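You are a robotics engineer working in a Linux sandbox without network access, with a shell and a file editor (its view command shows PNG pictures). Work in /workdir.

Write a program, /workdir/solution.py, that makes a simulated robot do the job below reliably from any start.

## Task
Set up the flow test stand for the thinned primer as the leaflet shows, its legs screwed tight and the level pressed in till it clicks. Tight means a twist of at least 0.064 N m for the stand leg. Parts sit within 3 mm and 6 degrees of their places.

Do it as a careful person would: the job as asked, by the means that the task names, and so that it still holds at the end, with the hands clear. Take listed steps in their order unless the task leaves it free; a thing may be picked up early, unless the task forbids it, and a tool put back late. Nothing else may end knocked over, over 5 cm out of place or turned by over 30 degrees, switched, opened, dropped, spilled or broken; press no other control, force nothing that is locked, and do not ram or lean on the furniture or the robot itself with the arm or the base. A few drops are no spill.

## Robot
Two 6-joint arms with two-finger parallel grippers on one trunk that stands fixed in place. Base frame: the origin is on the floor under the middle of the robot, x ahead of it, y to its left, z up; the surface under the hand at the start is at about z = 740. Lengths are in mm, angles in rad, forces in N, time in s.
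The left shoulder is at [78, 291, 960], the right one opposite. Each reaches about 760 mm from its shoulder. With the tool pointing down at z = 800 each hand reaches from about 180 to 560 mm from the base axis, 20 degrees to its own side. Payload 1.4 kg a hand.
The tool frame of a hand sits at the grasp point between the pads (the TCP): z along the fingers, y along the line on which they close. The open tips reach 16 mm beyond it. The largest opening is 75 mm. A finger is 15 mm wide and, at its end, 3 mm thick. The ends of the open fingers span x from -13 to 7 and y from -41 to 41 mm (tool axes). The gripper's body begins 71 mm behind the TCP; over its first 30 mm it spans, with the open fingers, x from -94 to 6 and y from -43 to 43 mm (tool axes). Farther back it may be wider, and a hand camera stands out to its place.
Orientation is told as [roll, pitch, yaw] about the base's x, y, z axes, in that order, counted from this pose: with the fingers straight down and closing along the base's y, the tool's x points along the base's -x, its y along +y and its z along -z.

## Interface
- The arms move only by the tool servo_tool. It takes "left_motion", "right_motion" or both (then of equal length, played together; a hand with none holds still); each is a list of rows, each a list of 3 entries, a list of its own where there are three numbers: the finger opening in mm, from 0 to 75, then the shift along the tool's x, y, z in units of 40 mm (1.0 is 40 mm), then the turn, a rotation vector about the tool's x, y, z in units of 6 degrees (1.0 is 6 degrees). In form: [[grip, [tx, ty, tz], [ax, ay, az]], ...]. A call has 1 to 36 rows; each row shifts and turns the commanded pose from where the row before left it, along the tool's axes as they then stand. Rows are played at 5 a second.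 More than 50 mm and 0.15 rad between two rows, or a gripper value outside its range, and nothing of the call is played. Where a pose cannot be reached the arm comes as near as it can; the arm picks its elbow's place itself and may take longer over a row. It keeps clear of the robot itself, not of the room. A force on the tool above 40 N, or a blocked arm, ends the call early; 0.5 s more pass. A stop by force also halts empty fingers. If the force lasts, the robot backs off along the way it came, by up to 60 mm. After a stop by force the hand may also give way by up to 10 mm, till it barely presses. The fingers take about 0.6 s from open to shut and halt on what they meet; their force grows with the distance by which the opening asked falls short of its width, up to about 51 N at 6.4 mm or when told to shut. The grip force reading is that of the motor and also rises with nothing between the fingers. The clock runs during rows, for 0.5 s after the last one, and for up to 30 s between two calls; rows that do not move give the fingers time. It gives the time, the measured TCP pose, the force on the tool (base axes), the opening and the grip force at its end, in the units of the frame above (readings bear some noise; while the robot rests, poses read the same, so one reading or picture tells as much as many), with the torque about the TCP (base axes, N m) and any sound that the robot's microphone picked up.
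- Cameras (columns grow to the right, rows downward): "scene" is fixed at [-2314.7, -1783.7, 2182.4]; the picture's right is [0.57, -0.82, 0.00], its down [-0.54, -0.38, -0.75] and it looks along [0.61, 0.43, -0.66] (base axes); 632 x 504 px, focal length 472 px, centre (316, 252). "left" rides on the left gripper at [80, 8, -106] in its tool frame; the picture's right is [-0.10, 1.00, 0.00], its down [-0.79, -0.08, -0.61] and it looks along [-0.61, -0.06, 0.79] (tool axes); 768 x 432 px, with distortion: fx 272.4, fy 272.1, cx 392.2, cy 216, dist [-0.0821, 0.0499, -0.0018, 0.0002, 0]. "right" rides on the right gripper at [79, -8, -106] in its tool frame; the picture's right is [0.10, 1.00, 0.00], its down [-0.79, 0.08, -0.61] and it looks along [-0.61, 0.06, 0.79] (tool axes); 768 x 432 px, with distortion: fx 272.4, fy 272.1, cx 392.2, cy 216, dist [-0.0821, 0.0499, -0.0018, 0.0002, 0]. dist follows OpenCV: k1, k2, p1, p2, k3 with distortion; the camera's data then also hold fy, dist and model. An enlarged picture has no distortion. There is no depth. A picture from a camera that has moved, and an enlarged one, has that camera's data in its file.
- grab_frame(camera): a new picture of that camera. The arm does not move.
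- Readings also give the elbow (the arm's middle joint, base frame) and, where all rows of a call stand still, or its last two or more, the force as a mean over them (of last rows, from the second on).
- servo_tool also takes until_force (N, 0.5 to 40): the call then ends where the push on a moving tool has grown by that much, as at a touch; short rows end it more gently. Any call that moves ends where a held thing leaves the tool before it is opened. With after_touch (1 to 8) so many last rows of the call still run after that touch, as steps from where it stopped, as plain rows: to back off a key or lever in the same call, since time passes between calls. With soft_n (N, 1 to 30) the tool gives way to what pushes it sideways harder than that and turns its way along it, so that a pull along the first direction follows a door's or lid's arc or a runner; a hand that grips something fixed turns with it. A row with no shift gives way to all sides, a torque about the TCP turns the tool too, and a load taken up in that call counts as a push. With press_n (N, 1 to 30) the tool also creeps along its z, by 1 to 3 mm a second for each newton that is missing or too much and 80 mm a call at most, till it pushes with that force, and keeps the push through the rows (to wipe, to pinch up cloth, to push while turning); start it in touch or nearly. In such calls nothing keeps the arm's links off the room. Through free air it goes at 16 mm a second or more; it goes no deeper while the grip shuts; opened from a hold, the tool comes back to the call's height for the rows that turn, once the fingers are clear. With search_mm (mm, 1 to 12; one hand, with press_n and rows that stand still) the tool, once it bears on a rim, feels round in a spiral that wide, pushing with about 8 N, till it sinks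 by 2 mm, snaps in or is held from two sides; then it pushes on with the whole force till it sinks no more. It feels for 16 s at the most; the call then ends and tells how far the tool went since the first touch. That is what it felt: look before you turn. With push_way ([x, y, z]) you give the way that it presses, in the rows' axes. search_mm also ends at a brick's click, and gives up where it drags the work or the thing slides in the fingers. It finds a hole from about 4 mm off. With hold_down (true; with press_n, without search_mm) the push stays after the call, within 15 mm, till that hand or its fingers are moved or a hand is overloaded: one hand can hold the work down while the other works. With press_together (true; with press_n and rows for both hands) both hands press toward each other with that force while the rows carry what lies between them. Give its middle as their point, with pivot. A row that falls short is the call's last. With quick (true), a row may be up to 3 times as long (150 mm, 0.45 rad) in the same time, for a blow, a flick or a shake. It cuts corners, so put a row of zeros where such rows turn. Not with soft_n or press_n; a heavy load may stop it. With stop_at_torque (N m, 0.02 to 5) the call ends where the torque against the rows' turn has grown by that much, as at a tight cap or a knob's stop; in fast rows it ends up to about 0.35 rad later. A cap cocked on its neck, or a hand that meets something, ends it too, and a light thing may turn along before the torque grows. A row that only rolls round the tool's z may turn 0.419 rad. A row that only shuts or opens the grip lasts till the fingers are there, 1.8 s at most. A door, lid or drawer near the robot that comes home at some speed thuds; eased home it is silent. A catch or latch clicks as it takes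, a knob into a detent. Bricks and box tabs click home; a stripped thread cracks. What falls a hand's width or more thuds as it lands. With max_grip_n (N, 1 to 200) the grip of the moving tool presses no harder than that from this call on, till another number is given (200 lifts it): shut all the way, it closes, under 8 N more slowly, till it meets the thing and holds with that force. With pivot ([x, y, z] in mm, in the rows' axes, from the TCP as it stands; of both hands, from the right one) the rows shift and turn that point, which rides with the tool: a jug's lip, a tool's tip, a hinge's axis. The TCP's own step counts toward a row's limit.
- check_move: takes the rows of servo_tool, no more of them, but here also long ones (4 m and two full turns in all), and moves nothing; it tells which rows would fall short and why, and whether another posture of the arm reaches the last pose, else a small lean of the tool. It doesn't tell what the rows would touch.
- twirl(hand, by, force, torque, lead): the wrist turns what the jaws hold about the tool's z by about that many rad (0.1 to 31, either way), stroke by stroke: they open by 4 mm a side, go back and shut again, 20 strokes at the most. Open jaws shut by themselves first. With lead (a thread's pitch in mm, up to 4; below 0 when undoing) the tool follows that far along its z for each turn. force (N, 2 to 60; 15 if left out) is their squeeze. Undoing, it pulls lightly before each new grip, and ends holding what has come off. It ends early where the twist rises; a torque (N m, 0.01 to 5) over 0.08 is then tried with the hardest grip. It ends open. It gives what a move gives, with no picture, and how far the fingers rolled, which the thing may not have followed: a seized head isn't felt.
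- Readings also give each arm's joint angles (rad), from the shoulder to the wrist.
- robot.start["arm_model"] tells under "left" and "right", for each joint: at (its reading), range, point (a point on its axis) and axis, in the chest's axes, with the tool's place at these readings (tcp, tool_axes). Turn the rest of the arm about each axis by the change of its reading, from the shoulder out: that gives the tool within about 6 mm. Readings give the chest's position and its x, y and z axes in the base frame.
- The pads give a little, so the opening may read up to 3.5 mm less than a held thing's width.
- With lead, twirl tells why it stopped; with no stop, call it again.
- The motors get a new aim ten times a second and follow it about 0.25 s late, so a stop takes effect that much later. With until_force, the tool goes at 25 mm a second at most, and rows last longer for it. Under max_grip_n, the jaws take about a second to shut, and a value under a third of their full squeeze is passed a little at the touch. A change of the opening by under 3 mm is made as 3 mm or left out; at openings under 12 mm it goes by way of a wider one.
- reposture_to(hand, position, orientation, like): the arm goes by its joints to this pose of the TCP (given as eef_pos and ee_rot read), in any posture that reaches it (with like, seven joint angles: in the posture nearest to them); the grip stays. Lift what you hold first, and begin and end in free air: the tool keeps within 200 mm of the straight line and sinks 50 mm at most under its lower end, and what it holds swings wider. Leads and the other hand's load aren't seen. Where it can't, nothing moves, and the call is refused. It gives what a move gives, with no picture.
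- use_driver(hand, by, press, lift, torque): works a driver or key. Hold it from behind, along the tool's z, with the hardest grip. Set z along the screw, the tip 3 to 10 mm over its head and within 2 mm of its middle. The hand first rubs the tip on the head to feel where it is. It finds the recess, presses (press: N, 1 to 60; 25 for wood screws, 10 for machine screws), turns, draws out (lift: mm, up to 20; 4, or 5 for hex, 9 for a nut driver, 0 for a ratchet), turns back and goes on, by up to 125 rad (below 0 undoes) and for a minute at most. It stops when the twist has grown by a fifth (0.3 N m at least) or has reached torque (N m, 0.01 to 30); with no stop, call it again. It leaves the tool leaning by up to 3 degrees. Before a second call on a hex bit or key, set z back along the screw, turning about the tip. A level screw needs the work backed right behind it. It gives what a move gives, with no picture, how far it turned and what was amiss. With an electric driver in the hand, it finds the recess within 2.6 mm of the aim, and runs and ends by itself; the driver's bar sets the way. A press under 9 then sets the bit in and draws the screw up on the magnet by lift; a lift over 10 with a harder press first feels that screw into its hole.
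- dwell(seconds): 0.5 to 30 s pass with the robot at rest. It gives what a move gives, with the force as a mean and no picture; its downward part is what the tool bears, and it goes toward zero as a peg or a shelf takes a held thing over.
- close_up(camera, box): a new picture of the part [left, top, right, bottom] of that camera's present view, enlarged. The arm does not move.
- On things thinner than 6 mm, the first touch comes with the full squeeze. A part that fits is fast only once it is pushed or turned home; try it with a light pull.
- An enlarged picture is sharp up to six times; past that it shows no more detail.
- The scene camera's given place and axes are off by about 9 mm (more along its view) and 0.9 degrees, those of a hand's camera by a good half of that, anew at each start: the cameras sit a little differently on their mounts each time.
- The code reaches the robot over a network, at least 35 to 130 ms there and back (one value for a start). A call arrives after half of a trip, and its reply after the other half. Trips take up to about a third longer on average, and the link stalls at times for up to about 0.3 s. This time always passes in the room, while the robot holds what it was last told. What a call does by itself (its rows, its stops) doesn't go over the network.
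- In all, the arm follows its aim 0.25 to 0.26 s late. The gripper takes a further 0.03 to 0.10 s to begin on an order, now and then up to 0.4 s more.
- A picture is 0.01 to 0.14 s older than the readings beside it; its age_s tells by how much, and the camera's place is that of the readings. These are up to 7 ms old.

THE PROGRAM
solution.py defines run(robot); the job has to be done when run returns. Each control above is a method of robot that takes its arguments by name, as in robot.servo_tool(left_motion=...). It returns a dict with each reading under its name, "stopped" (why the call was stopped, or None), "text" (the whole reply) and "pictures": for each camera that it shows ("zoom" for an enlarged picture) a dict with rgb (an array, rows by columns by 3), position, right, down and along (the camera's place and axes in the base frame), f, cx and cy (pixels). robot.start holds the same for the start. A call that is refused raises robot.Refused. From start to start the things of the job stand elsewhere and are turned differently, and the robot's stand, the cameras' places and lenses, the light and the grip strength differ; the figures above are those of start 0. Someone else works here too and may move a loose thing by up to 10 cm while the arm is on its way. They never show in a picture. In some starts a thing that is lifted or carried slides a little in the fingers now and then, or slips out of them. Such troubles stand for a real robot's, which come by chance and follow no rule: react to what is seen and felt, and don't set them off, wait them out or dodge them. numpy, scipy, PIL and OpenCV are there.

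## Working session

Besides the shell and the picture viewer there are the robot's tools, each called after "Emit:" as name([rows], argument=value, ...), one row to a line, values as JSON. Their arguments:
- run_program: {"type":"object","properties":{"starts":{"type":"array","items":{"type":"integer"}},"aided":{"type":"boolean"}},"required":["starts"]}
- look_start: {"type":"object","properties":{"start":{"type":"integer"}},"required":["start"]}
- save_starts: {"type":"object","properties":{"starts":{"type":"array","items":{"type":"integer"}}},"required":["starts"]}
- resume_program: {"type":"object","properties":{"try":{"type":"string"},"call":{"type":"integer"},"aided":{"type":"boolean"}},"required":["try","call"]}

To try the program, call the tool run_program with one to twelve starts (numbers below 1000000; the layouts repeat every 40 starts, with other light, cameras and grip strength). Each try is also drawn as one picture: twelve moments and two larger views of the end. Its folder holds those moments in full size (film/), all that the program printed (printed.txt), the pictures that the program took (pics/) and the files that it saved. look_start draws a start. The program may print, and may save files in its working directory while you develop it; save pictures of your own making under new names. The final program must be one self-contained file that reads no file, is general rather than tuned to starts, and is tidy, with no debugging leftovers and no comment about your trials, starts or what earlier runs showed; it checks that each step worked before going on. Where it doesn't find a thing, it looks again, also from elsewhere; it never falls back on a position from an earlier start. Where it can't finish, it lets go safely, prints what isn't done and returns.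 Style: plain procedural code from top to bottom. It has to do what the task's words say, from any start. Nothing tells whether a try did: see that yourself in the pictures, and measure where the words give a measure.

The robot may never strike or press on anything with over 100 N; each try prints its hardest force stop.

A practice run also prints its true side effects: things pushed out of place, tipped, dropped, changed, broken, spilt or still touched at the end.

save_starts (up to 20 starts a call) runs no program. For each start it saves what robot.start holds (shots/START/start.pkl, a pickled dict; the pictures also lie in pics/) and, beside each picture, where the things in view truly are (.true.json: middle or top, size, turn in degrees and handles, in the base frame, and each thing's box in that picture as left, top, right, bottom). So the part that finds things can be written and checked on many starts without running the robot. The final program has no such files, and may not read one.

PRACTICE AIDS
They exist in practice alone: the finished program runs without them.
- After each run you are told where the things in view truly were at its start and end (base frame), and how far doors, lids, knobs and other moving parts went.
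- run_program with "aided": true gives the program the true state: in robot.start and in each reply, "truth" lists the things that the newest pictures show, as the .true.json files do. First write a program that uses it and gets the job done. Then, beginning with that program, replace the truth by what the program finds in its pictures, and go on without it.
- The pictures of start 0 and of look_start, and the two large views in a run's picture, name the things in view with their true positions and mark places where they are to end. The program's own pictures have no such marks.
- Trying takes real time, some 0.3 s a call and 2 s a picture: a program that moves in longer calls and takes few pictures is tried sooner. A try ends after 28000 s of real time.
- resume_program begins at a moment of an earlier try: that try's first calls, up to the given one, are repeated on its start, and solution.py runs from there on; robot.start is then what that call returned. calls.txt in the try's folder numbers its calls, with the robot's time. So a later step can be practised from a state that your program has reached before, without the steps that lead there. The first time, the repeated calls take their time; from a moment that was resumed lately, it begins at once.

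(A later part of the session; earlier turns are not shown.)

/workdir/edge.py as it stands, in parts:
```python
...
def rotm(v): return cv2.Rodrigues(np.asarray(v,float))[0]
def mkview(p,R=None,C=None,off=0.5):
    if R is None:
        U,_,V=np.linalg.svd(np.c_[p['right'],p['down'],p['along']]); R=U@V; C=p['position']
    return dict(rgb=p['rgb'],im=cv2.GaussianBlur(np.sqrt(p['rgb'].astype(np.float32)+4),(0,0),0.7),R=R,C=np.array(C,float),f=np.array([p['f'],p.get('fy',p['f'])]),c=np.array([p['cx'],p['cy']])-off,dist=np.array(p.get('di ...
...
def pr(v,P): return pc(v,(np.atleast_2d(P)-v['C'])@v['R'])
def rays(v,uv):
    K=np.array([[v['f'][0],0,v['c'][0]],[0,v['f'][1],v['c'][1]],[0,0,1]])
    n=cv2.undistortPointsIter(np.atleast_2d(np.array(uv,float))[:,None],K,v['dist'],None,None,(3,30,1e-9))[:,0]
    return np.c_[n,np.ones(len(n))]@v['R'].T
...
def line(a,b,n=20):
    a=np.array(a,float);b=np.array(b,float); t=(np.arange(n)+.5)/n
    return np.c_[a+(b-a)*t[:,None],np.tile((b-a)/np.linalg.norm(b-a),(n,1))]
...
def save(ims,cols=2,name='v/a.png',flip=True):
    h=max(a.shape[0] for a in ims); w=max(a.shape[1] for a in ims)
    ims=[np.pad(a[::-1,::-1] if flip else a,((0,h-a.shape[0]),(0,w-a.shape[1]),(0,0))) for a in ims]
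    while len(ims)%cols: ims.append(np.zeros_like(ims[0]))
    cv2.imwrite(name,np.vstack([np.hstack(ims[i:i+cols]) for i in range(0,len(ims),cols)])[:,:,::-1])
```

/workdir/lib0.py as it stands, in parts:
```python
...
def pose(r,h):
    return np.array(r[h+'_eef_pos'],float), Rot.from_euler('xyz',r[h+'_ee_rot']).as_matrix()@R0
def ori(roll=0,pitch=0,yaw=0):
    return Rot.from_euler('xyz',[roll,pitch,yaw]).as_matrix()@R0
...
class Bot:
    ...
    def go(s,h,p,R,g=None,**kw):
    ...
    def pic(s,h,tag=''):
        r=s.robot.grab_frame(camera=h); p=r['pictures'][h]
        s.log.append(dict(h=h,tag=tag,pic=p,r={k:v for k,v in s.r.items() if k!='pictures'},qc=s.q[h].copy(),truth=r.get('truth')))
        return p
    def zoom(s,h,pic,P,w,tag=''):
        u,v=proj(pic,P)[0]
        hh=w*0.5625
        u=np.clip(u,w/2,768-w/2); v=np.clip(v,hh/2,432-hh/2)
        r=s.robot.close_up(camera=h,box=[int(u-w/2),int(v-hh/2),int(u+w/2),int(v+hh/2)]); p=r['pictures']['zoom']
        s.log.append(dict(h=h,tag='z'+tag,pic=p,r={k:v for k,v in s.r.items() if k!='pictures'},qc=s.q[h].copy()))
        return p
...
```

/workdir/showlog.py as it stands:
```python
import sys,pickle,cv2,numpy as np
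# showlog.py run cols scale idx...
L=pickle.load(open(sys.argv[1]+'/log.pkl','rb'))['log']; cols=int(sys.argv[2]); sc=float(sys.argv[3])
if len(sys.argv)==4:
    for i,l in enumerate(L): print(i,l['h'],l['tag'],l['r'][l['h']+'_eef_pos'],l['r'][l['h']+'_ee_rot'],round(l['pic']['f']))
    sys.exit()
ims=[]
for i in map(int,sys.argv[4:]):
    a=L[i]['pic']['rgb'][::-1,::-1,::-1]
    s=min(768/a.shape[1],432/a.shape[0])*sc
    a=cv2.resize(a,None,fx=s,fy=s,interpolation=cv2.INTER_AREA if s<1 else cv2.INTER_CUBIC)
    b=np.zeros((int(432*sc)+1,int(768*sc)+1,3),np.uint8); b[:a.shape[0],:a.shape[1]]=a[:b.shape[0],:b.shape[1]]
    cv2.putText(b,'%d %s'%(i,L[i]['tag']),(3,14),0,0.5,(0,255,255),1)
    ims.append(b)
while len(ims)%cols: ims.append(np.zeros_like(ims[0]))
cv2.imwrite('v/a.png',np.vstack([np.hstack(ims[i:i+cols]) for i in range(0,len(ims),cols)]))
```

```bash
cd /workdir; cat > g2.py <<'E'
from edge import *
L=pickle.load(open('runs/006_start0/log.pkl','rb'))['log']
R,C,X,st,off=pickle.load(open('ba.pkl','rb'))
V=[mkview(l['pic'],R[s],C[s],off=0.9) for l,s in zip(L,st)]
def tri(obs):
    A=np.zeros((3,3));b=np.zeros(3)
    for i,uv in obs:
        h,w=V[i]['rgb'].shape[:2]; s=min(768/w,432/h)
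        d=rays(V[i],[w-1-uv[0]/s,h-1-uv[1]/s])[0]; d/=np.linalg.norm(d); Q=np.eye(3)-np.outer(d,d); A+=Q; b+=Q@V[i]['C']
    P=np.linalg.solve(A,b); return P
pts={
 'tray far L':[(7,(312,69)),(10,(230,109)),(30,(203,279)),(29,(18,209))],
 'tray far R':[(7,(565,170)),(10,(521,100)),(30,(369,102)),(20,(703,60))],
 'tray near L':[(20,(322,248)),(23,(243,328)),(29,(356,393))],
 'tray near R':[(20,(497,385)),(23,(536,312)),(29,(420,215))],
 'pl far L':[(7,(676,213)),(10,(626,94)),(12,(57,160))],
 'pl near L':[(10,(745,400)),(20,(708,227)),(23,(565,110))],
 'pl near R':[(33,(76,417)),(35,(165,110))],
 'stud far':[(12,(278,50)),(14,(336,81))],
 'stud L':[(12,(275,402)),(14,(271,286))],
 'stud R':[(12,(573,148)),(14,(539,192)),(38,(138,265))],
 'leg R':[(20,(416,173)),(23,(513,107)),(29,(449,90))],
 'leg M':[(20,(339,132)),(23,(381,114)),(29,(426,150))],
 'leg L':[(23,(245,119)),(29,(398,225))],
 'socket':[(7,(329,311)),(10,(387,342)),(30,(486,243)),(20,(523,114))],
 'hole far':[(7,(427,108)),(10,(376,94)),(30,(302,163))],
 'hole L':[(7,(258,204)),(10,(253,275)),(30,(381,299))],
 'hole R':[(7,(471,307)),(10,(513,264)),(30,(486,159))],
 'level':[(47,(311,161)),(49,(327,142))],
}
for k,o in pts.items(): print(k,tri(o))
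E
python3 g2.py
```

```text
tray far L [546.42 256.74 755.13]
tray far R [544.49 115.55 753.72]
tray near L [301.11 260.19 755.85]
tray near R [299.68 117.9  754.81]
pl far L [541.07  66.15 759.79]
pl near L [420.32  67.19 759.61]
pl near R [ 418.2  -130.24  757.84]
stud far [527.13  -1.38 768.29]
stud L [451.59  47.77 768.78]
stud R [449.75 -48.25 769.87]
leg R [327.37 138.98 875.09]
leg M [327.95 187.67 875.28]
leg L [328.42 237.44 876.2 ]
socket [437.38 187.46 776.74]
hole far [538.2  186.25 773.01]
hole L [462.61 235.2  773.92]
hole R [461.92 138.73 772.81]
level [261.69 -85.5  771.72]
```

```bash
cd /workdir; cat >> g2.py <<'E'
from scipy.optimize import least_squares
P={k:tri(o) for k,o in pts.items()}
def res(x):
    T={k:(1+x[6])*rotm(x[3:6])@(p-[450,50,760])+x[:3]+[450,50,760] for k,p in P.items()}
    res.T=T
    return np.r_[T['leg R']-[330,140,870],T['leg M']-[330,190,870],T['leg L']-[330,240,870],((T['hole far']+T['hole L']+T['hole R'])/3-[490,190,768]),T['socket'][1:]-[190,769],
      [T[k][2]-746.5 for k in T if 'tray' in k],T['pl near L'][2]-T['pl near R'][2],T['pl near L'][0]-T['pl near R'][0],T['tray far L'][1]-T['tray near L'][1],0.3*(T['level']-[270,-86,761])]
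x=least_squares(res,np.zeros(7),loss='soft_l1').x; print(x,res(x))
for k,p in res.T.items(): print(k,p)
C=(1+x[6])*(C-[450,50,760])@rotm(x[3:6]).T+x[:3]+[450,50,760]; R=rotm(x[3:6])@R
pickle.dump((R,C,st),open('ba2.pkl','wb'))
E
python3 g2.py | tail -20; cat > rect.py <<'E'
from edge import *
def rect(v,z,x0,x1,y0,y1,s,step=10):
    xs=x1-(np.arange(int((x1-x0)*s))+.5)/s; ys=y1-(np.arange(int((y1-y0)*s))+.5)/s
    X,Y=np.meshgrid(xs,ys,indexing='ij'); uv=pr(v,np.c_[X.ravel(),Y.ravel(),np.full(X.size,z)]).astype(np.float32)
    a=cv2.remap(v['rgb'],uv[:,0].reshape(X.shape),uv[:,1].reshape(X.shape),cv2.INTER_CUBIC)
    a=(255*(a/255.)**0.7).astype(np.uint8); b=a.copy()
    for x in range(int(np.ceil(x0/step))*step,int(x1),step): cv2.line(b,(0,int((x1-x)*s)),(9999,int((x1-x)*s)),(0,255,0),1)
    for y in range(int(np.ceil(y0/step))*step,int(y1),step): cv2.line(b,(int((y1-y)*s),0),(int((y1-y)*s),9999),(0,255,0),1)
    a=cv2.addWeighted(a,.7,b,.3,0)
    for x in range(int(np.ceil(x0/step))*step,int(x1),step): cv2.putText(a,str(x),(0,int((x1-x)*s)),0,.4,(255,255,0))
    for y in range(int(np.ceil(y0/step))*step,int(y1),step): cv2.putText(a,str(y),(int((y1-y)*s),10),0,.35,(255,255,0))
    return a
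def load(name='ba2.pkl',off=0.9):
    L=pickle.load(open('runs/006_start0/log.pkl','rb'))['log']
    R,C,st=pickle.load(open(name,'rb'))
    return L,[mkview(l['pic'],R[s],C[s],off=off) for l,s in zip(L,st)],st
E
python3 -c "
from rect import *
L,V,st=load()
save([rect(V[14],752,400,560,-150,90,3.2),rect(V[38],758,430,540,-150,-30,6),rect(V[12],758,430,550,-60,60,5),rect(V[7],768,410,570,110,270,4)],flip=False)"
```

```text
level [261.69 -85.5  771.72]
[ 5.37  0.88 -6.57 -0.01 -0.    0.01  0.01] [-0.12  0.31 -0.7  -0.18 -0.34 -0.88 -0.36  0.09 -0.35  1.63  0.01 -2.21  0.12  0.31  0.41  0.09  1.01  1.08  0.24 -0.47 -0.25 -1.09 -0.84  1.59]
tray far L [550.32 261.59 746.91]
tray far R [550.24 118.49 746.59]
tray near L [301.73 261.84 747.51]
tray near R [302.16 117.65 747.58]
pl far L [547.43  68.45 753.12]
pl near L [425.07  67.9  752.89]
pl near R [ 425.54 -132.18  752.65]
stud far [534.19  -0.09 762.26]
stud L [457.    48.71 762.34]
stud R [456.41 -48.59 764.2 ]
leg R [329.88 140.31 869.3 ]
leg M [329.82 189.66 869.12]
leg L [329.64 240.09 869.65]
socket [440.76 190.12 769.31]
hole far [542.92 190.2  765.58]
hole L [465.69 238.8  766.08]
hole R [466.27 141.03 765.72]
level [266.36 -88.81 766.29]
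```

View /workdir/v/a.png

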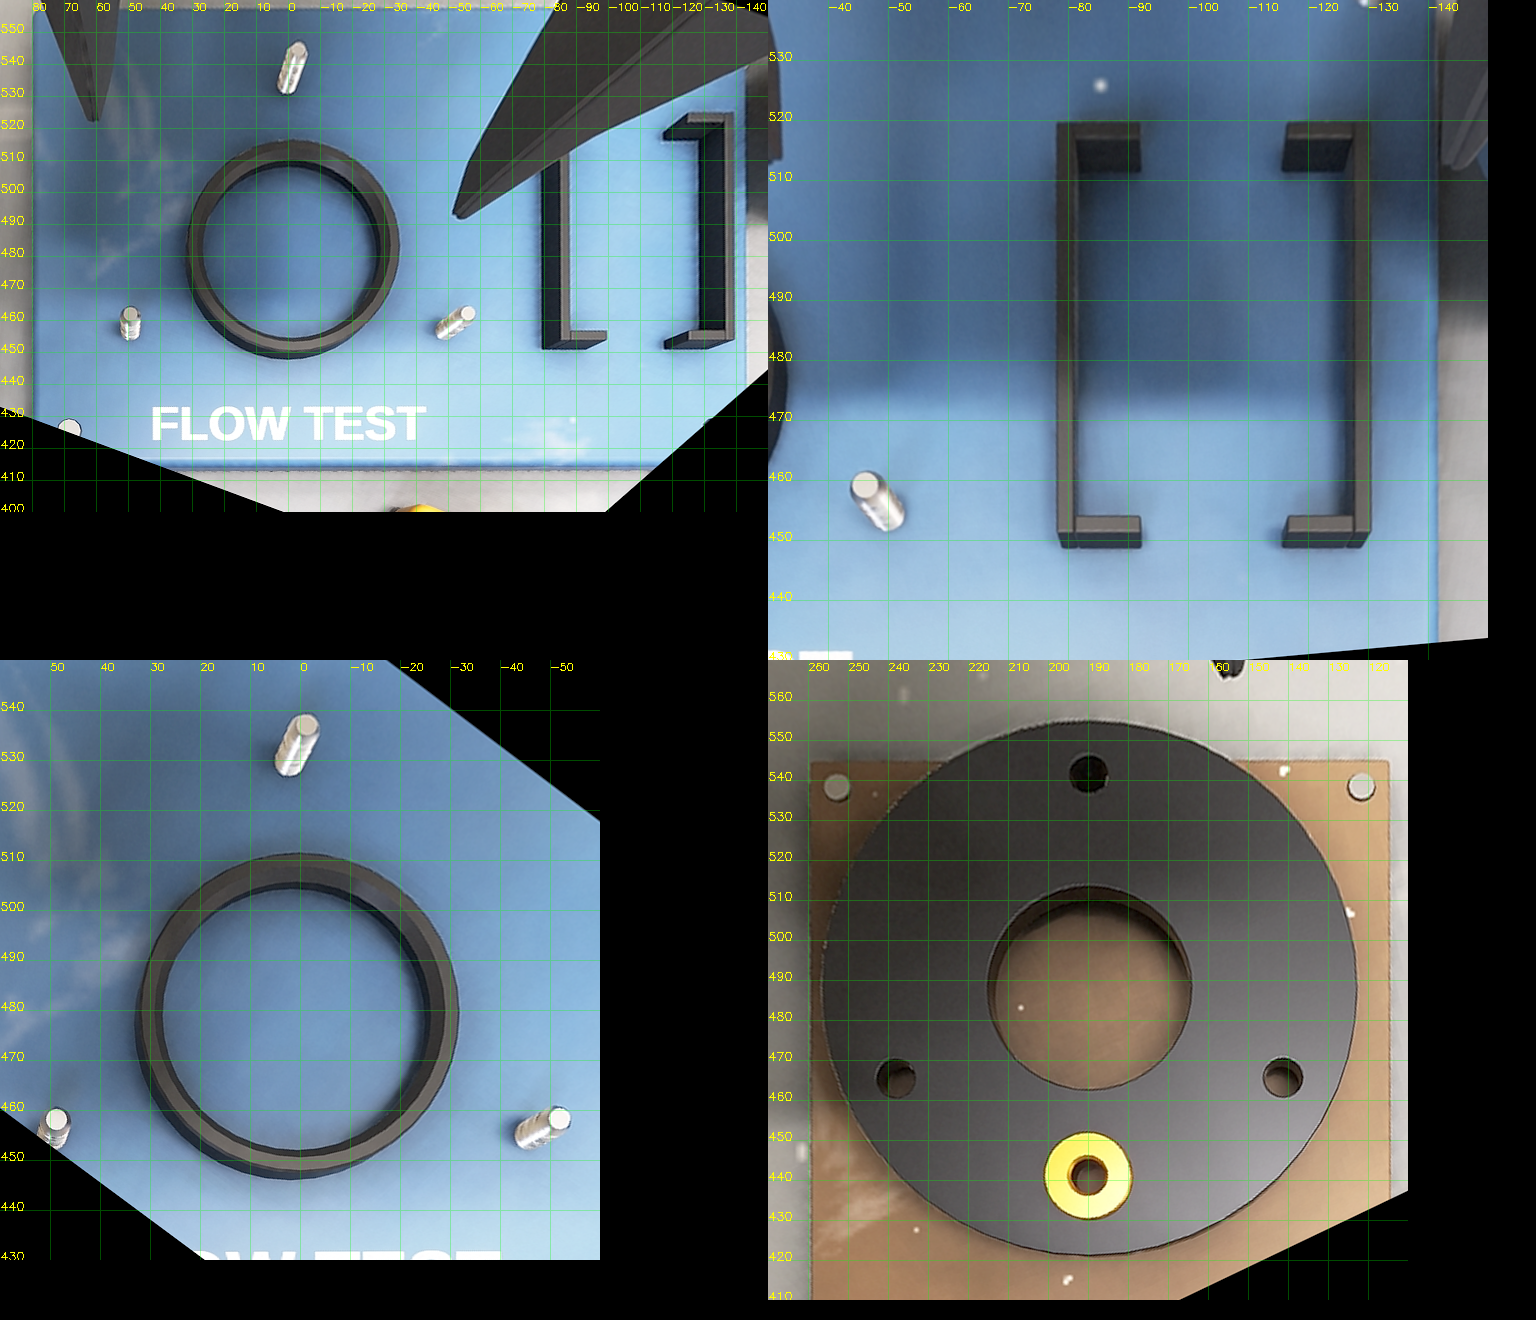

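```bash
cd /workdir; cat lib0.py > solution.py; cat >> solution.py <<'E'
def look(b,h,target,dist,dirs):
    # put the camera of h at dist from target, looking along dirs
    A=b.A[h]; p0,R_=pose(b.robot.start,h); pic=b.robot.start['pictures'][h]
    c=R_.T@(pic['position']-p0); al=R_.T@pic['along']
    for o in dirs:
        R=ori(*o); p=np.array(target)-R@al*dist-R@c
        if b.go(h,p,R):
            b.pic(h); full(b,h)
def full(b,h,box=[0,0,768,432]):
    r=b.robot.close_up(camera=h,box=box); p=r['pictures']['zoom']
    b.log.append(dict(h=h,tag='z',pic=p,r={k:v for k,v in b.r.items() if k!='pictures'},qc=b.q[h].copy()))
def run(robot):
    b=Bot(robot)
    for h,s in (('left',1),('right',-1)):
        b.go(h,[420,s*200,1000],ori(0,-0.9,0))
        for g in (75,60,40,20,8,0):
            b.g[h]=g
            b.r=robot.servo_tool(**{h+'_motion':[[g,[0,0,0],[0,0,0]]]*5})
            print(h,g,b.r[h+'_finger_gap'],b.r[h+'_grip_force'])
            if g in (75,0): b.pic(h); full(b,h)
            full(b,h,[192,140,576,356])
            if g in (75,20): full(b,h,[280,150,504,276])
        b.go(h,[300,s*300,1000],ori(),75)
    for o in [(0,0,0),(0,0,1.5),(0,0,-0.9),(0,-0.7,0.7),(0,-0.7,2.2)]:
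        if b.go('right',[380,-130,900],ori(*o)):
            for p,oo in [([330,130,1000],(0,-0.4,-1.3)),([420,130,1020],(0,-0.3,-1.9)),([260,100,1000],(0,-0.4,-0.9))]:
                if b.go('left',p,ori(*oo)): b.pic('left'); full(b,'left')
    b.save()
E
```

```text
(no output)
```

Emit:
run_program(starts=[0], aided=true)

```text
start 0: the program ran to its end; ended at 69 s after 75 calls; force stops 0; side effects: none; picture: runs/007_start0/film.png
truly, at the start (base frame, mm): catch beaker middle [367.0, 371.0, 770.0], turned -125.0 degrees; cup ring middle [490.0, 190.0, 763.0], turned -90.0 degrees; flow cup middle [520.0, -171.0, 773.0], turned 72.0 degrees; paint sieve middle [406.0, -295.0, 758.0], turned 61.0 degrees; stopwatch middle [369.0, -47.0, 749.0], turned 68.0 degrees; stand leg middle [330.0, 240.0, 808.0], turned -90.0 degrees; stand leg middle [330.0, 190.0, 808.0], turned -90.0 degrees; stand leg middle [330.0, 140.0, 808.0], turned -90.0 degrees; bubble level middle [270.0, -86.0, 750.0], turned 101.0 degrees; air cap middle [400.0, -455.0, 767.0], turned -90.0 degrees; nozzle seal middle [325.0, -460.0, 757.0], turned -90.0 degrees
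truly, at the end (base frame, mm): catch beaker middle [367.0, 371.0, 770.0], turned -125.0 degrees; cup ring middle [490.0, 190.0, 763.0], turned -90.0 degrees; flow cup middle [520.0, -171.0, 773.0], turned 72.0 degrees; paint sieve middle [406.0, -295.0, 758.0], turned 61.0 degrees; stopwatch middle [369.0, -47.0, 749.0], turned 68.0 degrees; stand leg middle [330.0, 240.0, 808.0], turned -90.0 degrees; stand leg middle [330.0, 190.0, 808.0], turned -90.0 degrees; stand leg middle [330.0, 140.0, 808.0], turned -90.0 degrees; bubble level middle [270.0, -86.0, 750.0], turned 101.0 degrees; air cap middle [400.0, -455.0, 767.0], turned -90.0 degrees; nozzle seal middle [325.0, -460.0, 757.0], turned -90.0 degrees; leaflet middle [715.0, 95.0, 873.0], turned -98.0 degrees; filter cover middle [560.0, -500.0, 756.0], turned -90.0 degrees
left 75 75.0 0.1
left 60 60.0 0.1
left 40 40.0 0.0
left 20 20.0 0.1
left 8 8.0 0.1
left 0 0.0 39.0
right 75 75.0 0.1
right 60 60.0 0.1
right 40 40.0 0.2
right 20 20.0 0.0
right 8 8.0 0.0
right 0 0.0 38.5
UNREACHABLE left [420, 130, 1020] 28.953248289929803
UNREACHABLE left [420, 130, 1020] 28.953248289929146
UNREACHABLE left [420, 130, 1020] 28.95324828992969
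UNREACHABLE left [420, 130, 1020] 28.95324828992985
UNREACHABLE left [420, 130, 1020] 28.953248289929448
```

```bash
cd /workdir; python3 showlog.py runs/007_start0 2 1 | cut -c1-80; python3 showlog.py runs/007_start0 2 1 0 1 2 3 5 6 10 11; cp v/a.png v/b.png;  python3 showlog.py runs/007_start0 2 1 25 27 29 31 33 35 37 39 41 43
```

```text
0 left  [418.7, 196.5, 1000.6] [-0.009, -0.89, 0.003] 272
1 left z [418.7, 196.5, 1000.6] [-0.009, -0.89, 0.003] 265
2 left z [418.7, 196.5, 1000.6] [-0.009, -0.89, 0.003] 525
3 left z [418.7, 196.5, 1000.6] [-0.009, -0.89, 0.003] 918
4 left z [419.2, 198.0, 1000.3] [-0.003, -0.89, 0.0] 525
5 left z [419.4, 198.0, 999.8] [-0.004, -0.892, 0.002] 525
6 left z [419.3, 197.8, 999.8] [-0.002, -0.892, 0.0] 525
7 left z [419.3, 197.8, 999.8] [-0.002, -0.892, 0.0] 918
8 left z [419.2, 197.7, 999.8] [0.0, -0.892, -0.005] 525
9 left  [419.1, 197.6, 1000.1] [-0.002, -0.895, -0.003] 272
10 left z [419.1, 197.6, 1000.1] [-0.002, -0.895, -0.003] 265
11 left z [419.1, 197.6, 1000.1] [-0.002, -0.895, -0.003] 525
12 right  [420.0, -197.9, 998.8] [0.01, -0.886, 0.0] 272
13 right z [420.0, -197.9, 998.8] [0.01, -0.886, 0.0] 265
14 right z [420.0, -197.9, 998.8] [0.01, -0.886, 0.0] 525
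15 right z [420.0, -197.9, 998.8] [0.01, -0.886, 0.0] 918
16 right z [419.7, -199.2, 999.2] [0.004, -0.89, -0.002] 525
17 right z [419.8, -199.5, 998.5] [0.004, -0.892, -0.002] 525
18 right z [419.8, -199.6, 998.5] [0.0, -0.892, 0.002] 525
19 right z [419.8, -199.6, 998.5] [0.0, -0.892, 0.002] 918
20 right z [420.2, -199.6, 998.8] [0.002, -0.895, 0.0] 525
21 right  [420.2, -199.7, 998.7] [0.0, -0.893, 0.004] 272
22 right z [420.2, -199.7, 998.7] [0.0, -0.893, 0.004] 265
23 right z [420.2, -199.7, 998.7] [0.0, -0.893, 0.004] 525
24 left  [331.9, 133.1, 998.6] [-0.002, -0.389, -1.286] 272
25 left z [331.9, 133.1, 998.6] [-0.002, -0.389, -1.286] 265
26 left  [260.7, 99.5, 1000.9] [-0.005, -0.394, -0.904] 272
27 left z [260.7, 99.5, 1000.9] [-0.005, -0.394, -0.904] 265
28 left  [328.2, 131.8, 1001.4] [0.009, -0.398, -1.299] 272
29 left z [328.2, 131.8, 1001.4] [0.009, -0.398, -1.299] 265
30 left  [259.9, 99.5, 1000.8] [-0.009, -0.394, -0.904] 272
31 left z [259.9, 99.5, 1000.8] [-0.009, -0.394, -0.904] 265
32 left  [327.8, 129.2, 1000.8] [0.005, -0.398, -1.295] 272
33 left z [327.8, 129.2, 1000.8] [0.005, -0.398, -1.295] 265
34 left  [261.2, 100.6, 1000.8] [-0.01, -0.395, -0.899] 272
35 left z [261.2, 100.6, 1000.8] [-0.01, -0.395, -0.899] 265
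36 left  [327.3, 130.6, 1000.0] [0.007, -0.398, -1.295] 272
37 left z [327.3, 130.6, 1000.0] [0.007, -0.398, -1.295] 265
38 left  [260.9, 99.4, 1000.3] [-0.004, -0.391, -0.904] 272
39 left z [260.9, 99.4, 1000.3] [-0.004, -0.391, -0.904] 265
40 left  [327.1, 132.0, 999.1] [0.011, -0.398, -1.299] 272
41 left z [327.1, 132.0, 999.1] [0.011, -0.398, -1.299] 265
42 left  [259.1, 100.6, 999.7] [-0.01, -0.393, -0.902] 272
43 left z [259.1, 100.6, 999.7] [-0.01, -0.393, -0.902] 265
```

View /workdir/v/b.png

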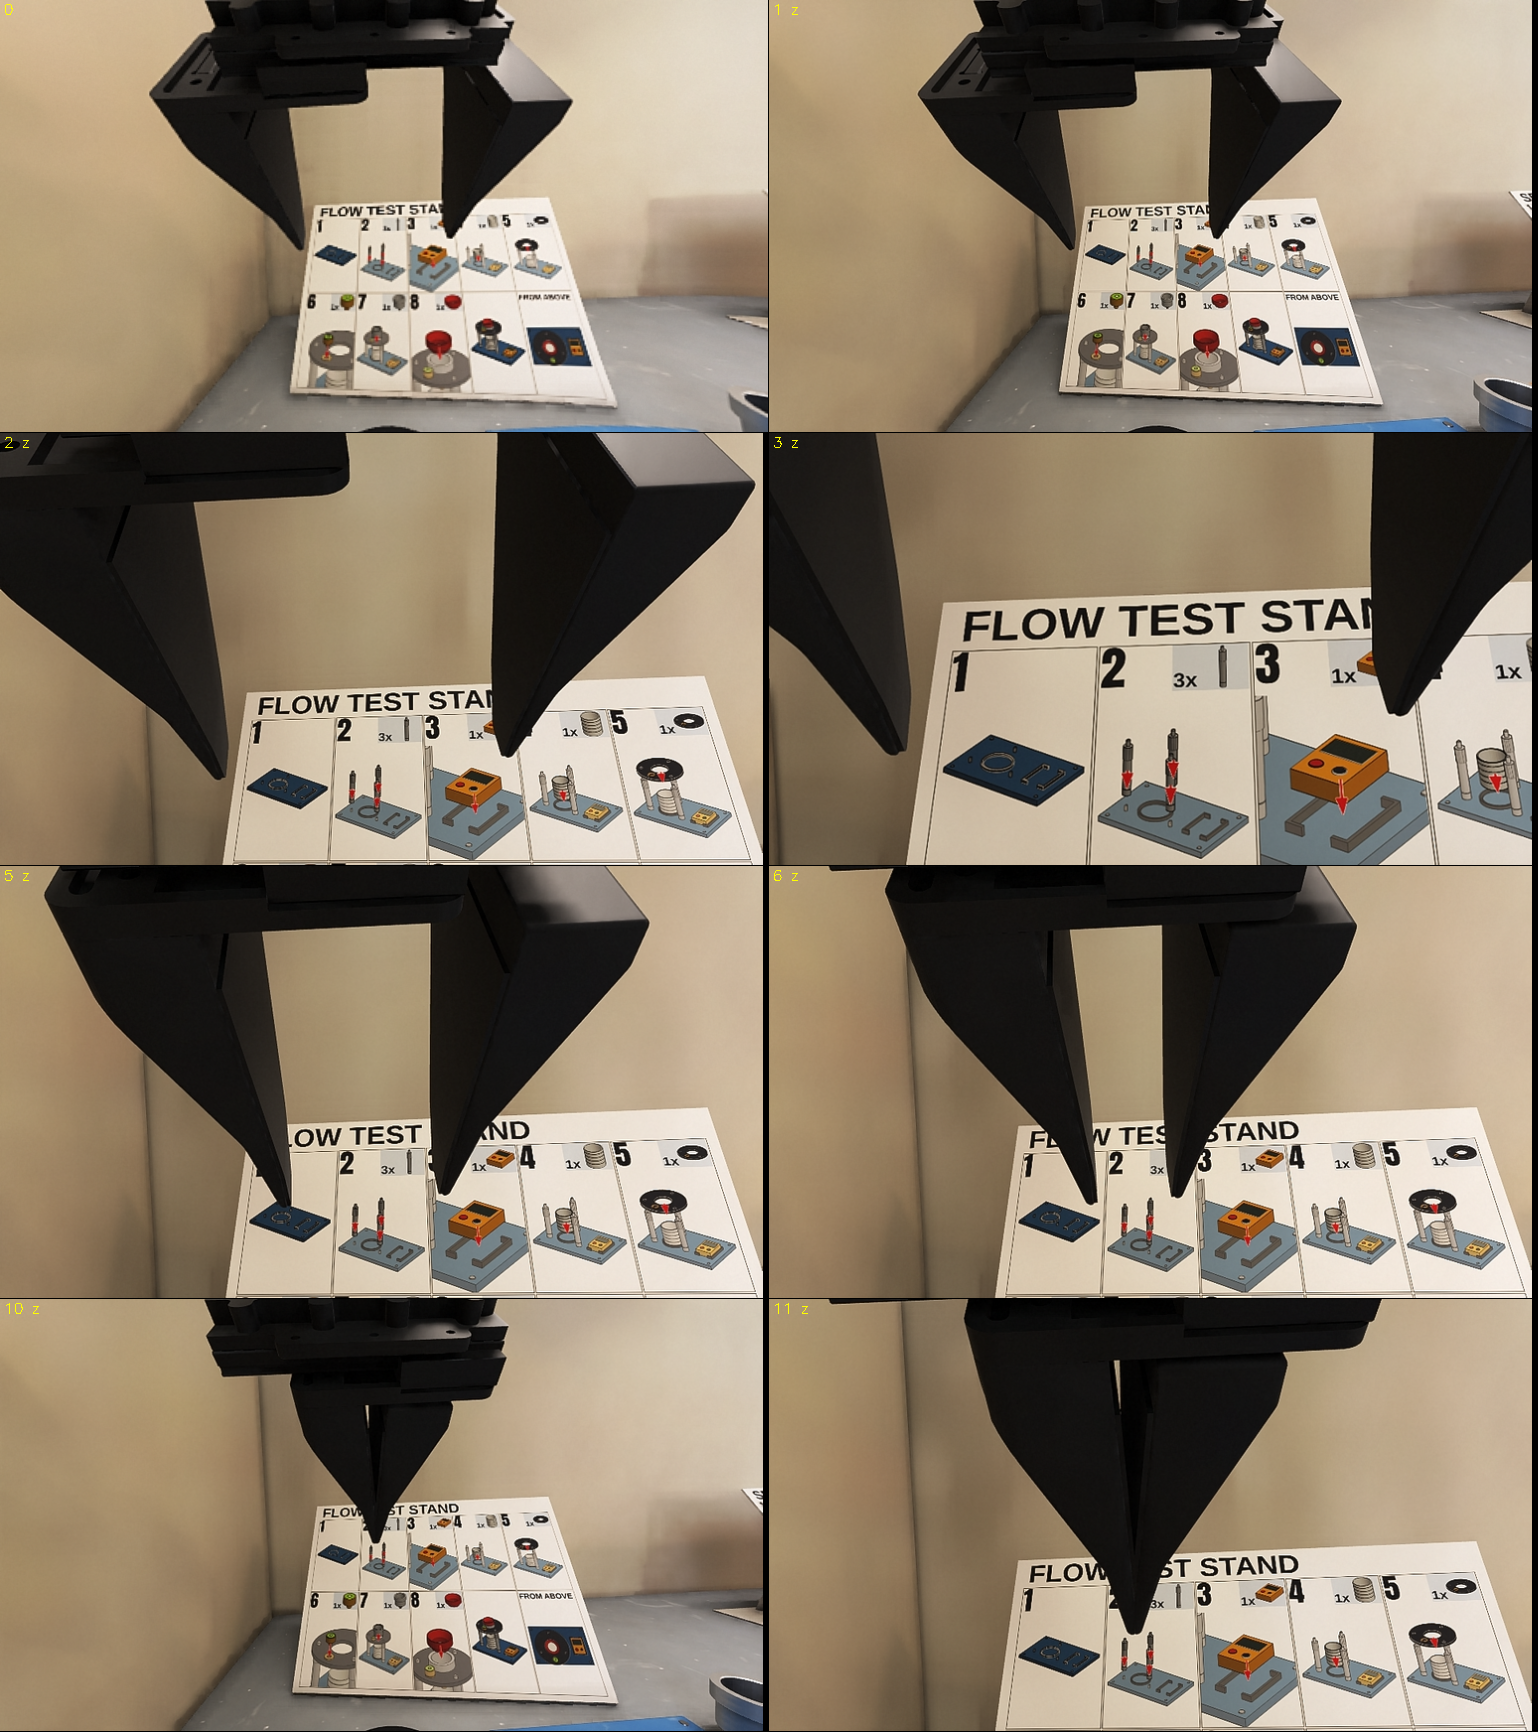

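View /workdir/v/a.png

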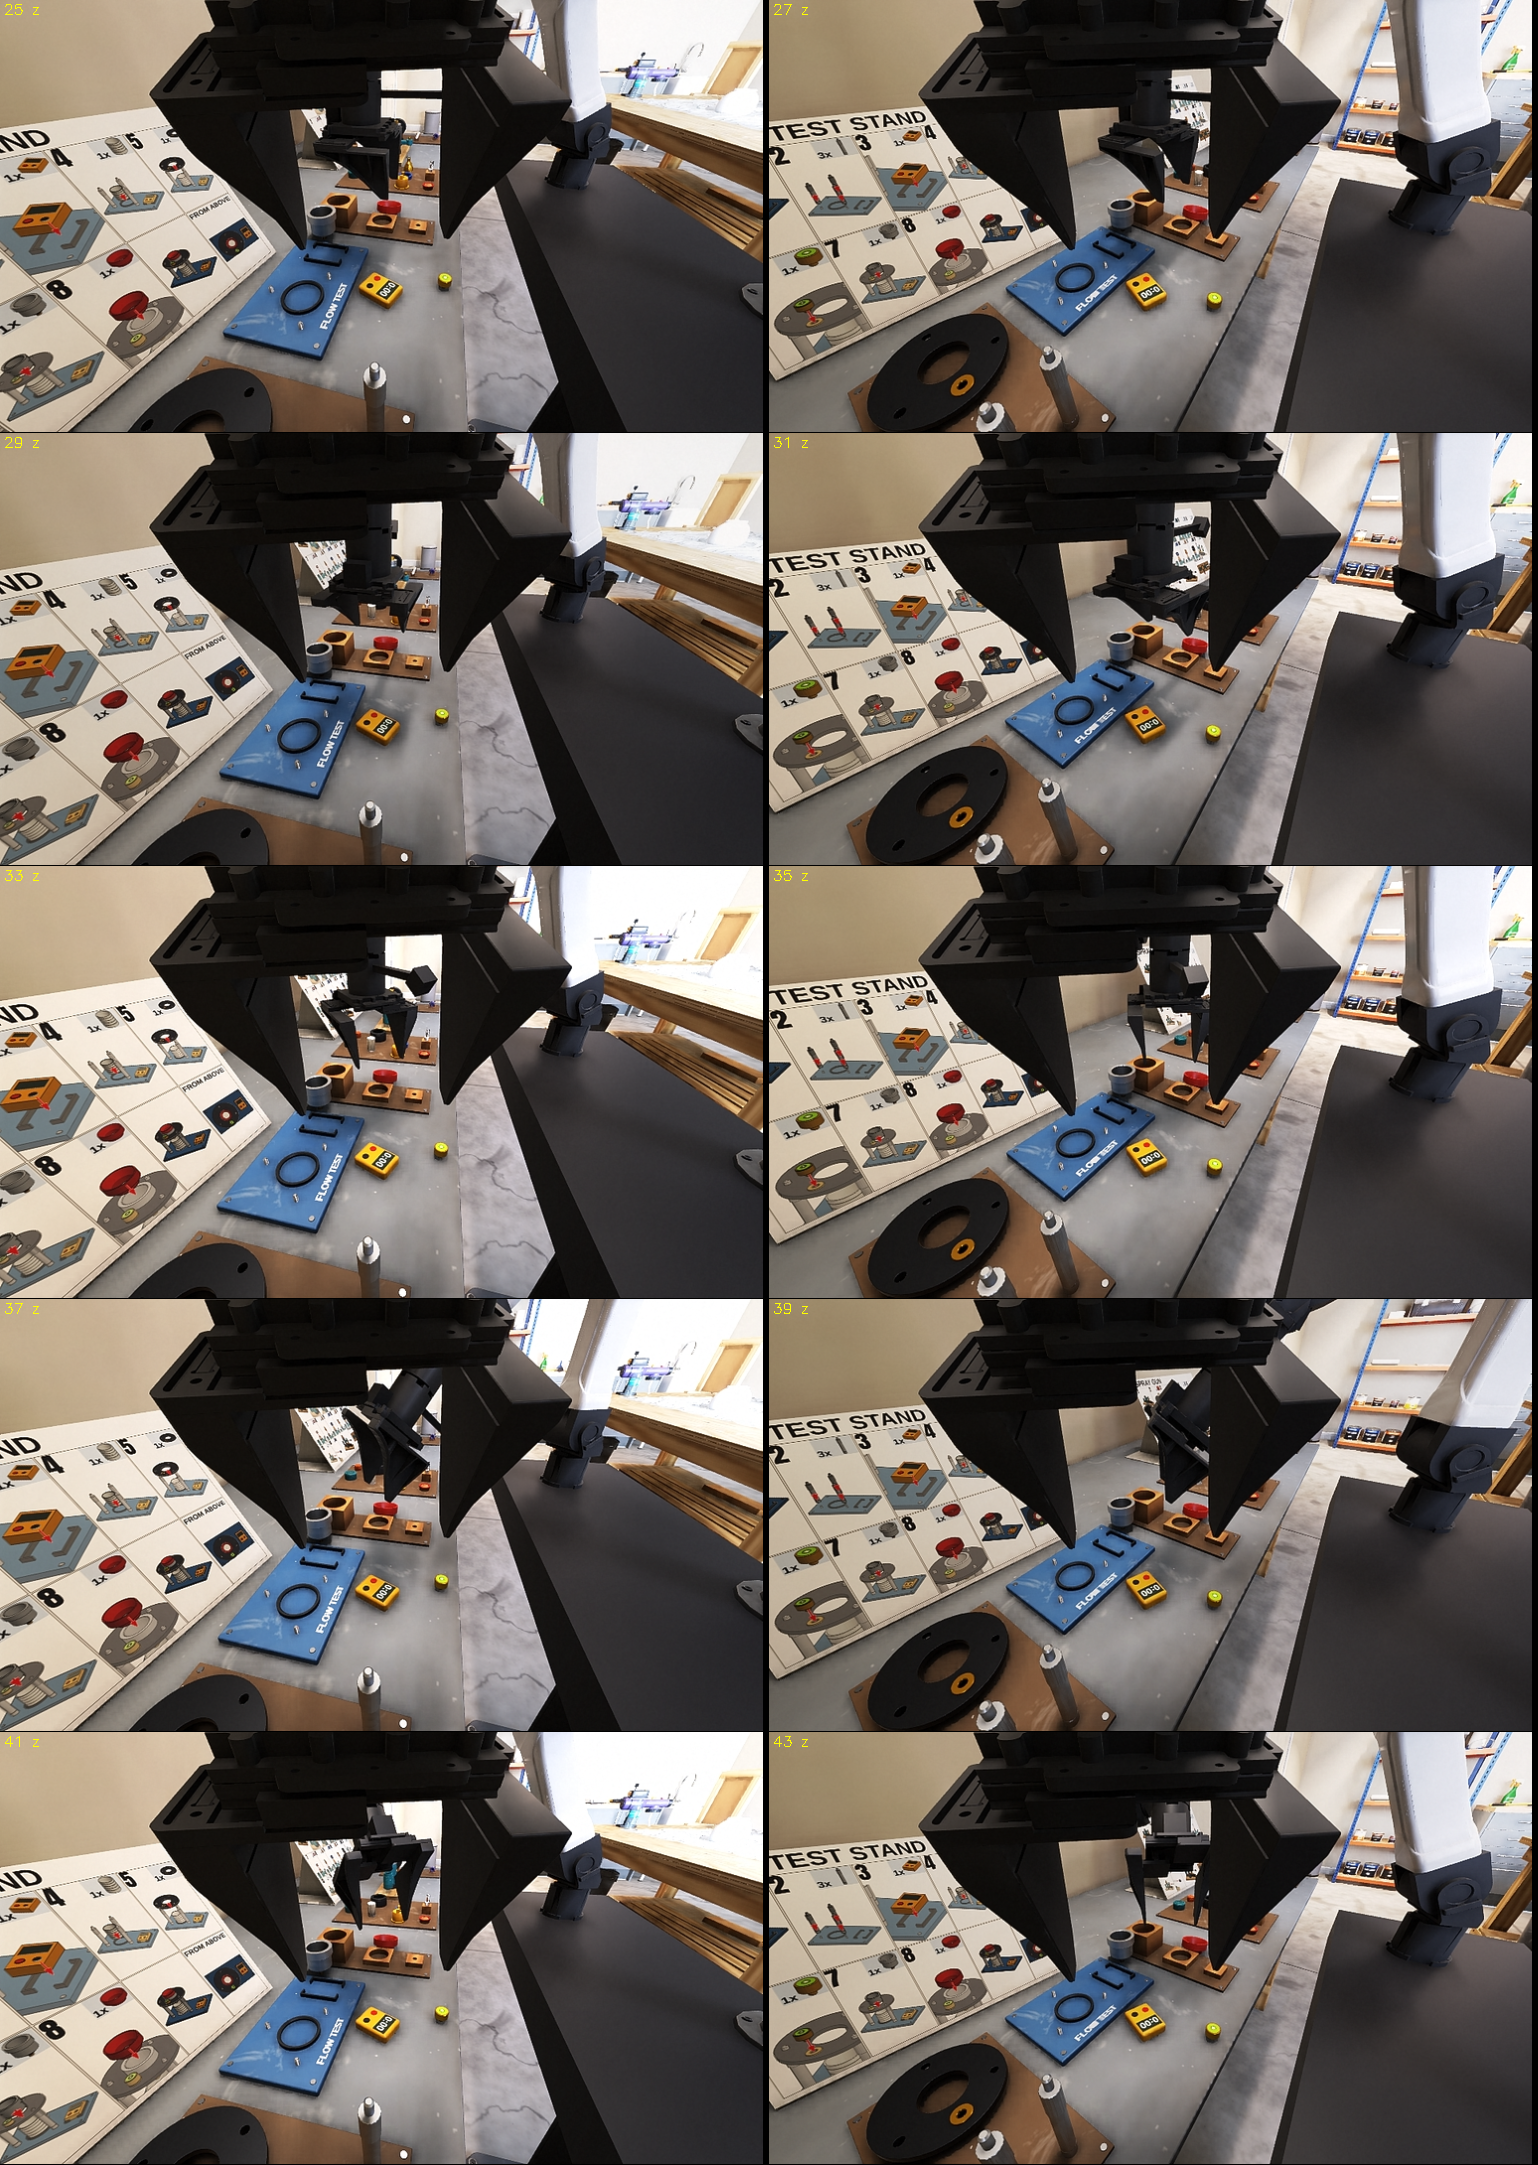

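```bash
cd /workdir; python3 -c "
from rect import *
L,V,st=load()
save([rect(V[35],758,280,460,-300,-160,4),rect(V[33],792,440,570,-300,-160,4),rect(V[41],746,230,620,-700,-150,1.4,20),rect(V[54],746,230,620,-700,-150,1.4,20)],flip=False)"
```

```text
(no output)
```

View /workdir/v/a.png

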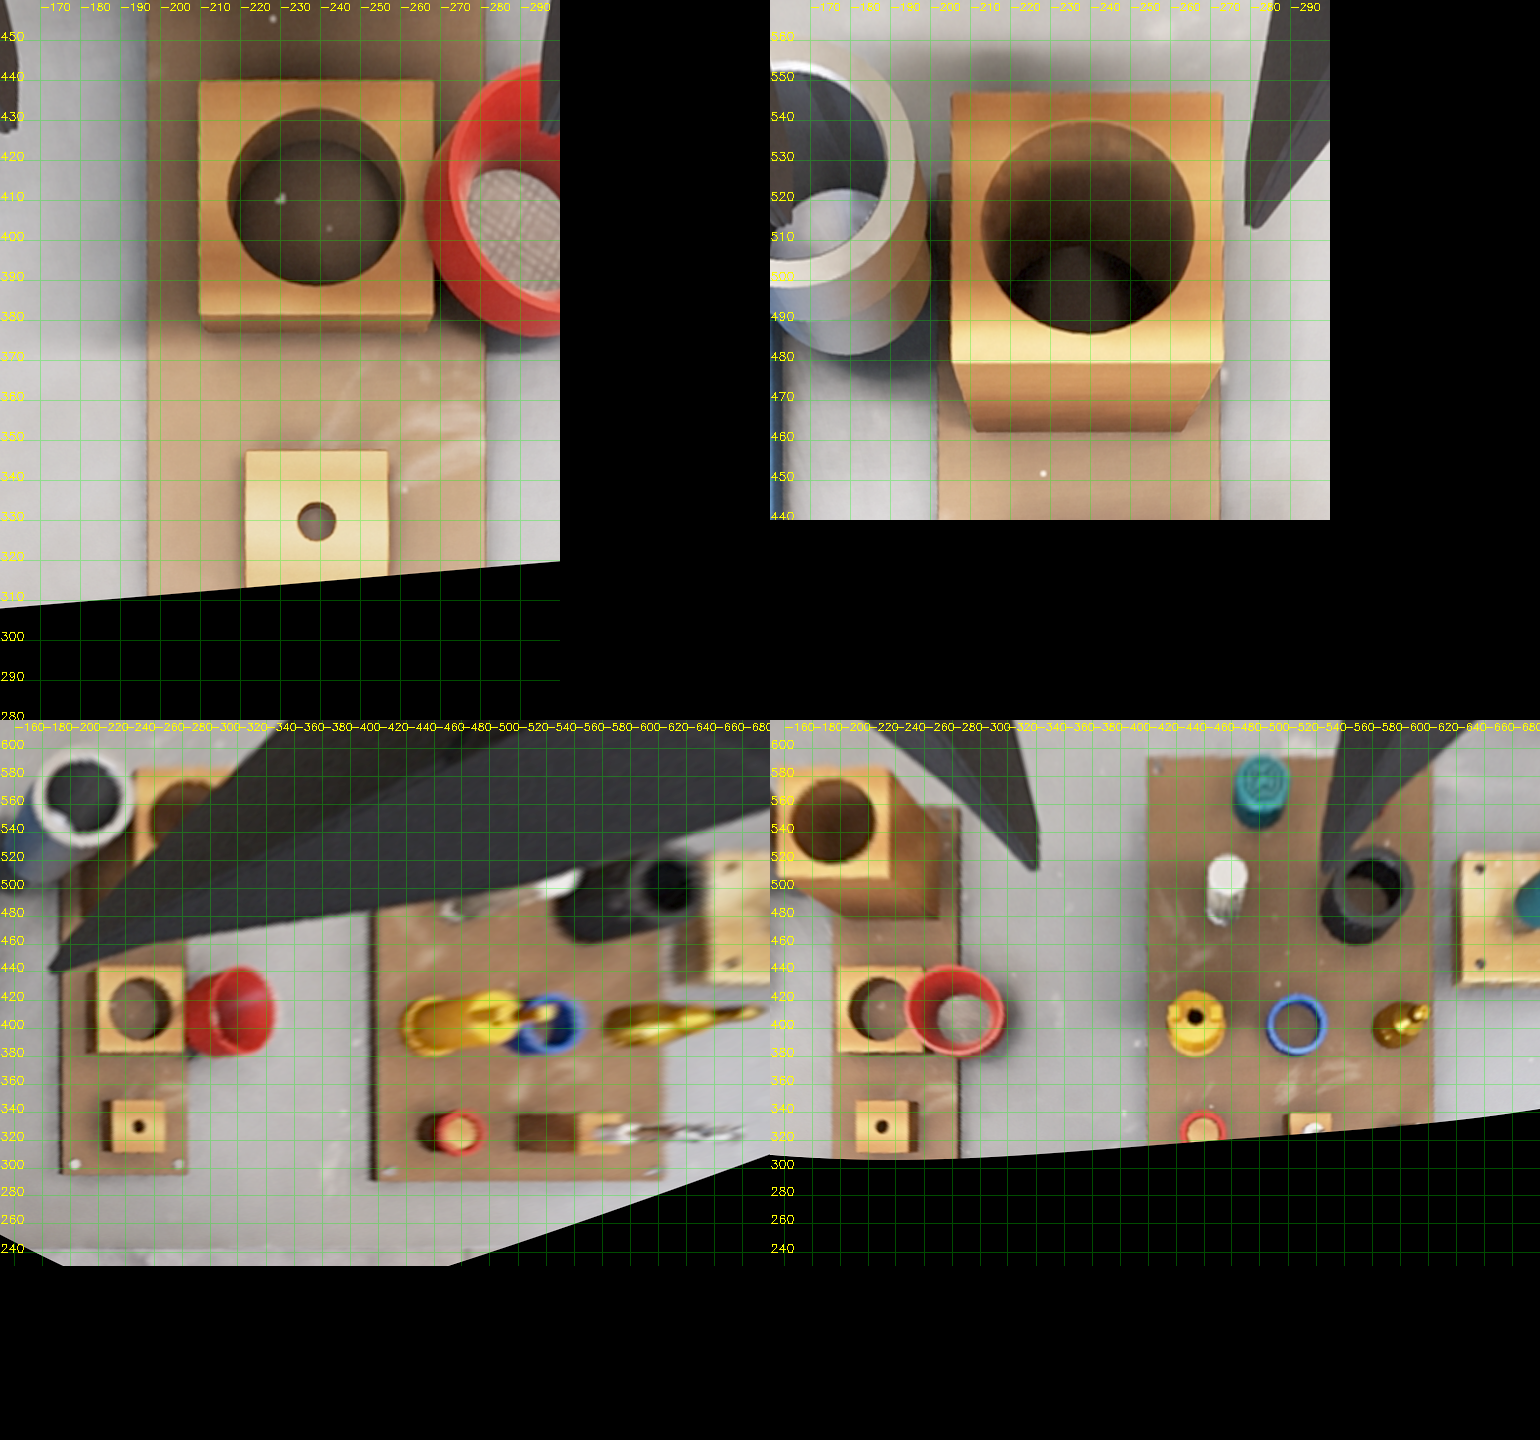

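```bash
cd /workdir; cat lib0.py > solution.py; cat >> solution.py <<'E'
def full(b,h,box=[0,0,768,432],tag=''):
    r=b.robot.close_up(camera=h,box=box); p=r['pictures']['zoom']
    b.log.append(dict(h=h,tag=tag,pic=p,r={k:v for k,v in b.r.items() if k!='pictures'},qc=b.q[h].copy()))
    return p
def run(robot):
    b=Bot(robot)
    def shots(h,lst):
        for p,o,zs in lst:
            if b.go(h,p,ori(*o)):
                pic=full(b,h)
                for P,w in zs: b.zoom(h,pic,P,w)
    for o in [(0,0,0),(0,0,1.5),(0,0,-1.0)]:
        if b.go('right',[400,-110,880],ori(*o)):
            for p,oo in [([400,60,930],(0,-0.5,-1.57))]:
                if b.go('left',p,ori(*oo)): pic=full(b,'left'); b.zoom('left',pic,[420,-110,930],300);  b.zoom('left',pic,[400,-110,890],130)
    b.go('left',[350,150,1000],ori())
    b.go('right',[250,-380,1000],ori())
    shots('left',[([400,190,1000],(0,0,0),[([330,190,810],384)]),([470,190,930],(0,0,0),[([490,190,763],384)]),([480,190,880],(0,0,0.5),[([490,190,763],384)]),
      ([500,140,900],(0,-0.3,-0.6),[([490,100,763],384)]),([480,0,900],(0,-0.3,-0.6),[([480,0,750],300)]),([470,20,820],(0,-0.1,-0.3),[([480,0,750],384)]),([520,10,860],(0,-0.5,-0.9),[([480,-60,750],384)]),
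      ([520,0,880],(0,-0.6,-0.2),[([480,0,750],384)]),([450,-60,900],(0,-0.4,-1.3),[([450,-140,750],384)]),([350,0,950],(0,0,0.6),[([420,50,750],384)]),
      ([300,60,950],(0,0,-0.4),[([420,0,750],384)]),([330,90,850],(0,-0.3,0.9),[([330,190,810],300),([330,140,760],130),([490,190,760],200)]),([330,100,950],(0,-0.2,0.7),[([330,190,810],384)]),([300,190,930],(0,-0.2,0),[([330,190,810],384)]),
      ([300,330,930],(0,-0.3,0.3),[([367,371,770],200)]),([400,350,900],(0,-0.4,-1.0),[([330,190,810],384),([490,190,763],250)]),([440,300,800],(0,-0.5,-1.0),[([490,190,763],200)]),([440,300,950],(0,-0.5,-1.0),[])])
    b.go('left',[250,400,1000],ori())
    shots('right',[([450,-230,950],(0,0,0),[([450,-230,770],384)]),([480,-230,860],(0,0,0),[([500,-230,770],384)]),([380,-230,860],(0,0,0),[([380,-230,760],384)]),([420,-130,900],(0,0,0.5),[([480,-60,750],384)]),
      ([480,-90,830],(0,-0.1,0),[([480,-100,750],300)]),([480,0,900],(0,-0.3,0.6),[([480,0,750],384)]),([500,-20,860],(0,-0.5,0.9),[([480,20,750],384)]),([420,-50,950],(0,-0.2,1.2),[([420,50,750],384)]),([400,-50,950],(0,0,-0.6),[([420,-150,750],384)]),
      ([400,-100,840],(0,-0.3,-0.7),[([420,-240,770],300)]),([330,-86,810],(0,-0.4,0.1),[([369,-47,750],200),([480,-20,750],300)]),([300,-86,900],(0,-0.2,0.7),[]),
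      ([440,-380,900],(0,-0.3,1.1),[([450,-240,770],384),([406,-295,758],130),([520,-171,773],130)]),([400,-450,950],(0,0,0),[([420,-500,750],384)]),([300,-400,950],(0,0,-0.3),[([350,-500,750],384)]),([300,-250,1000],(0,0,0),[])])
    b.save()
E
```

```text
(no output)
```

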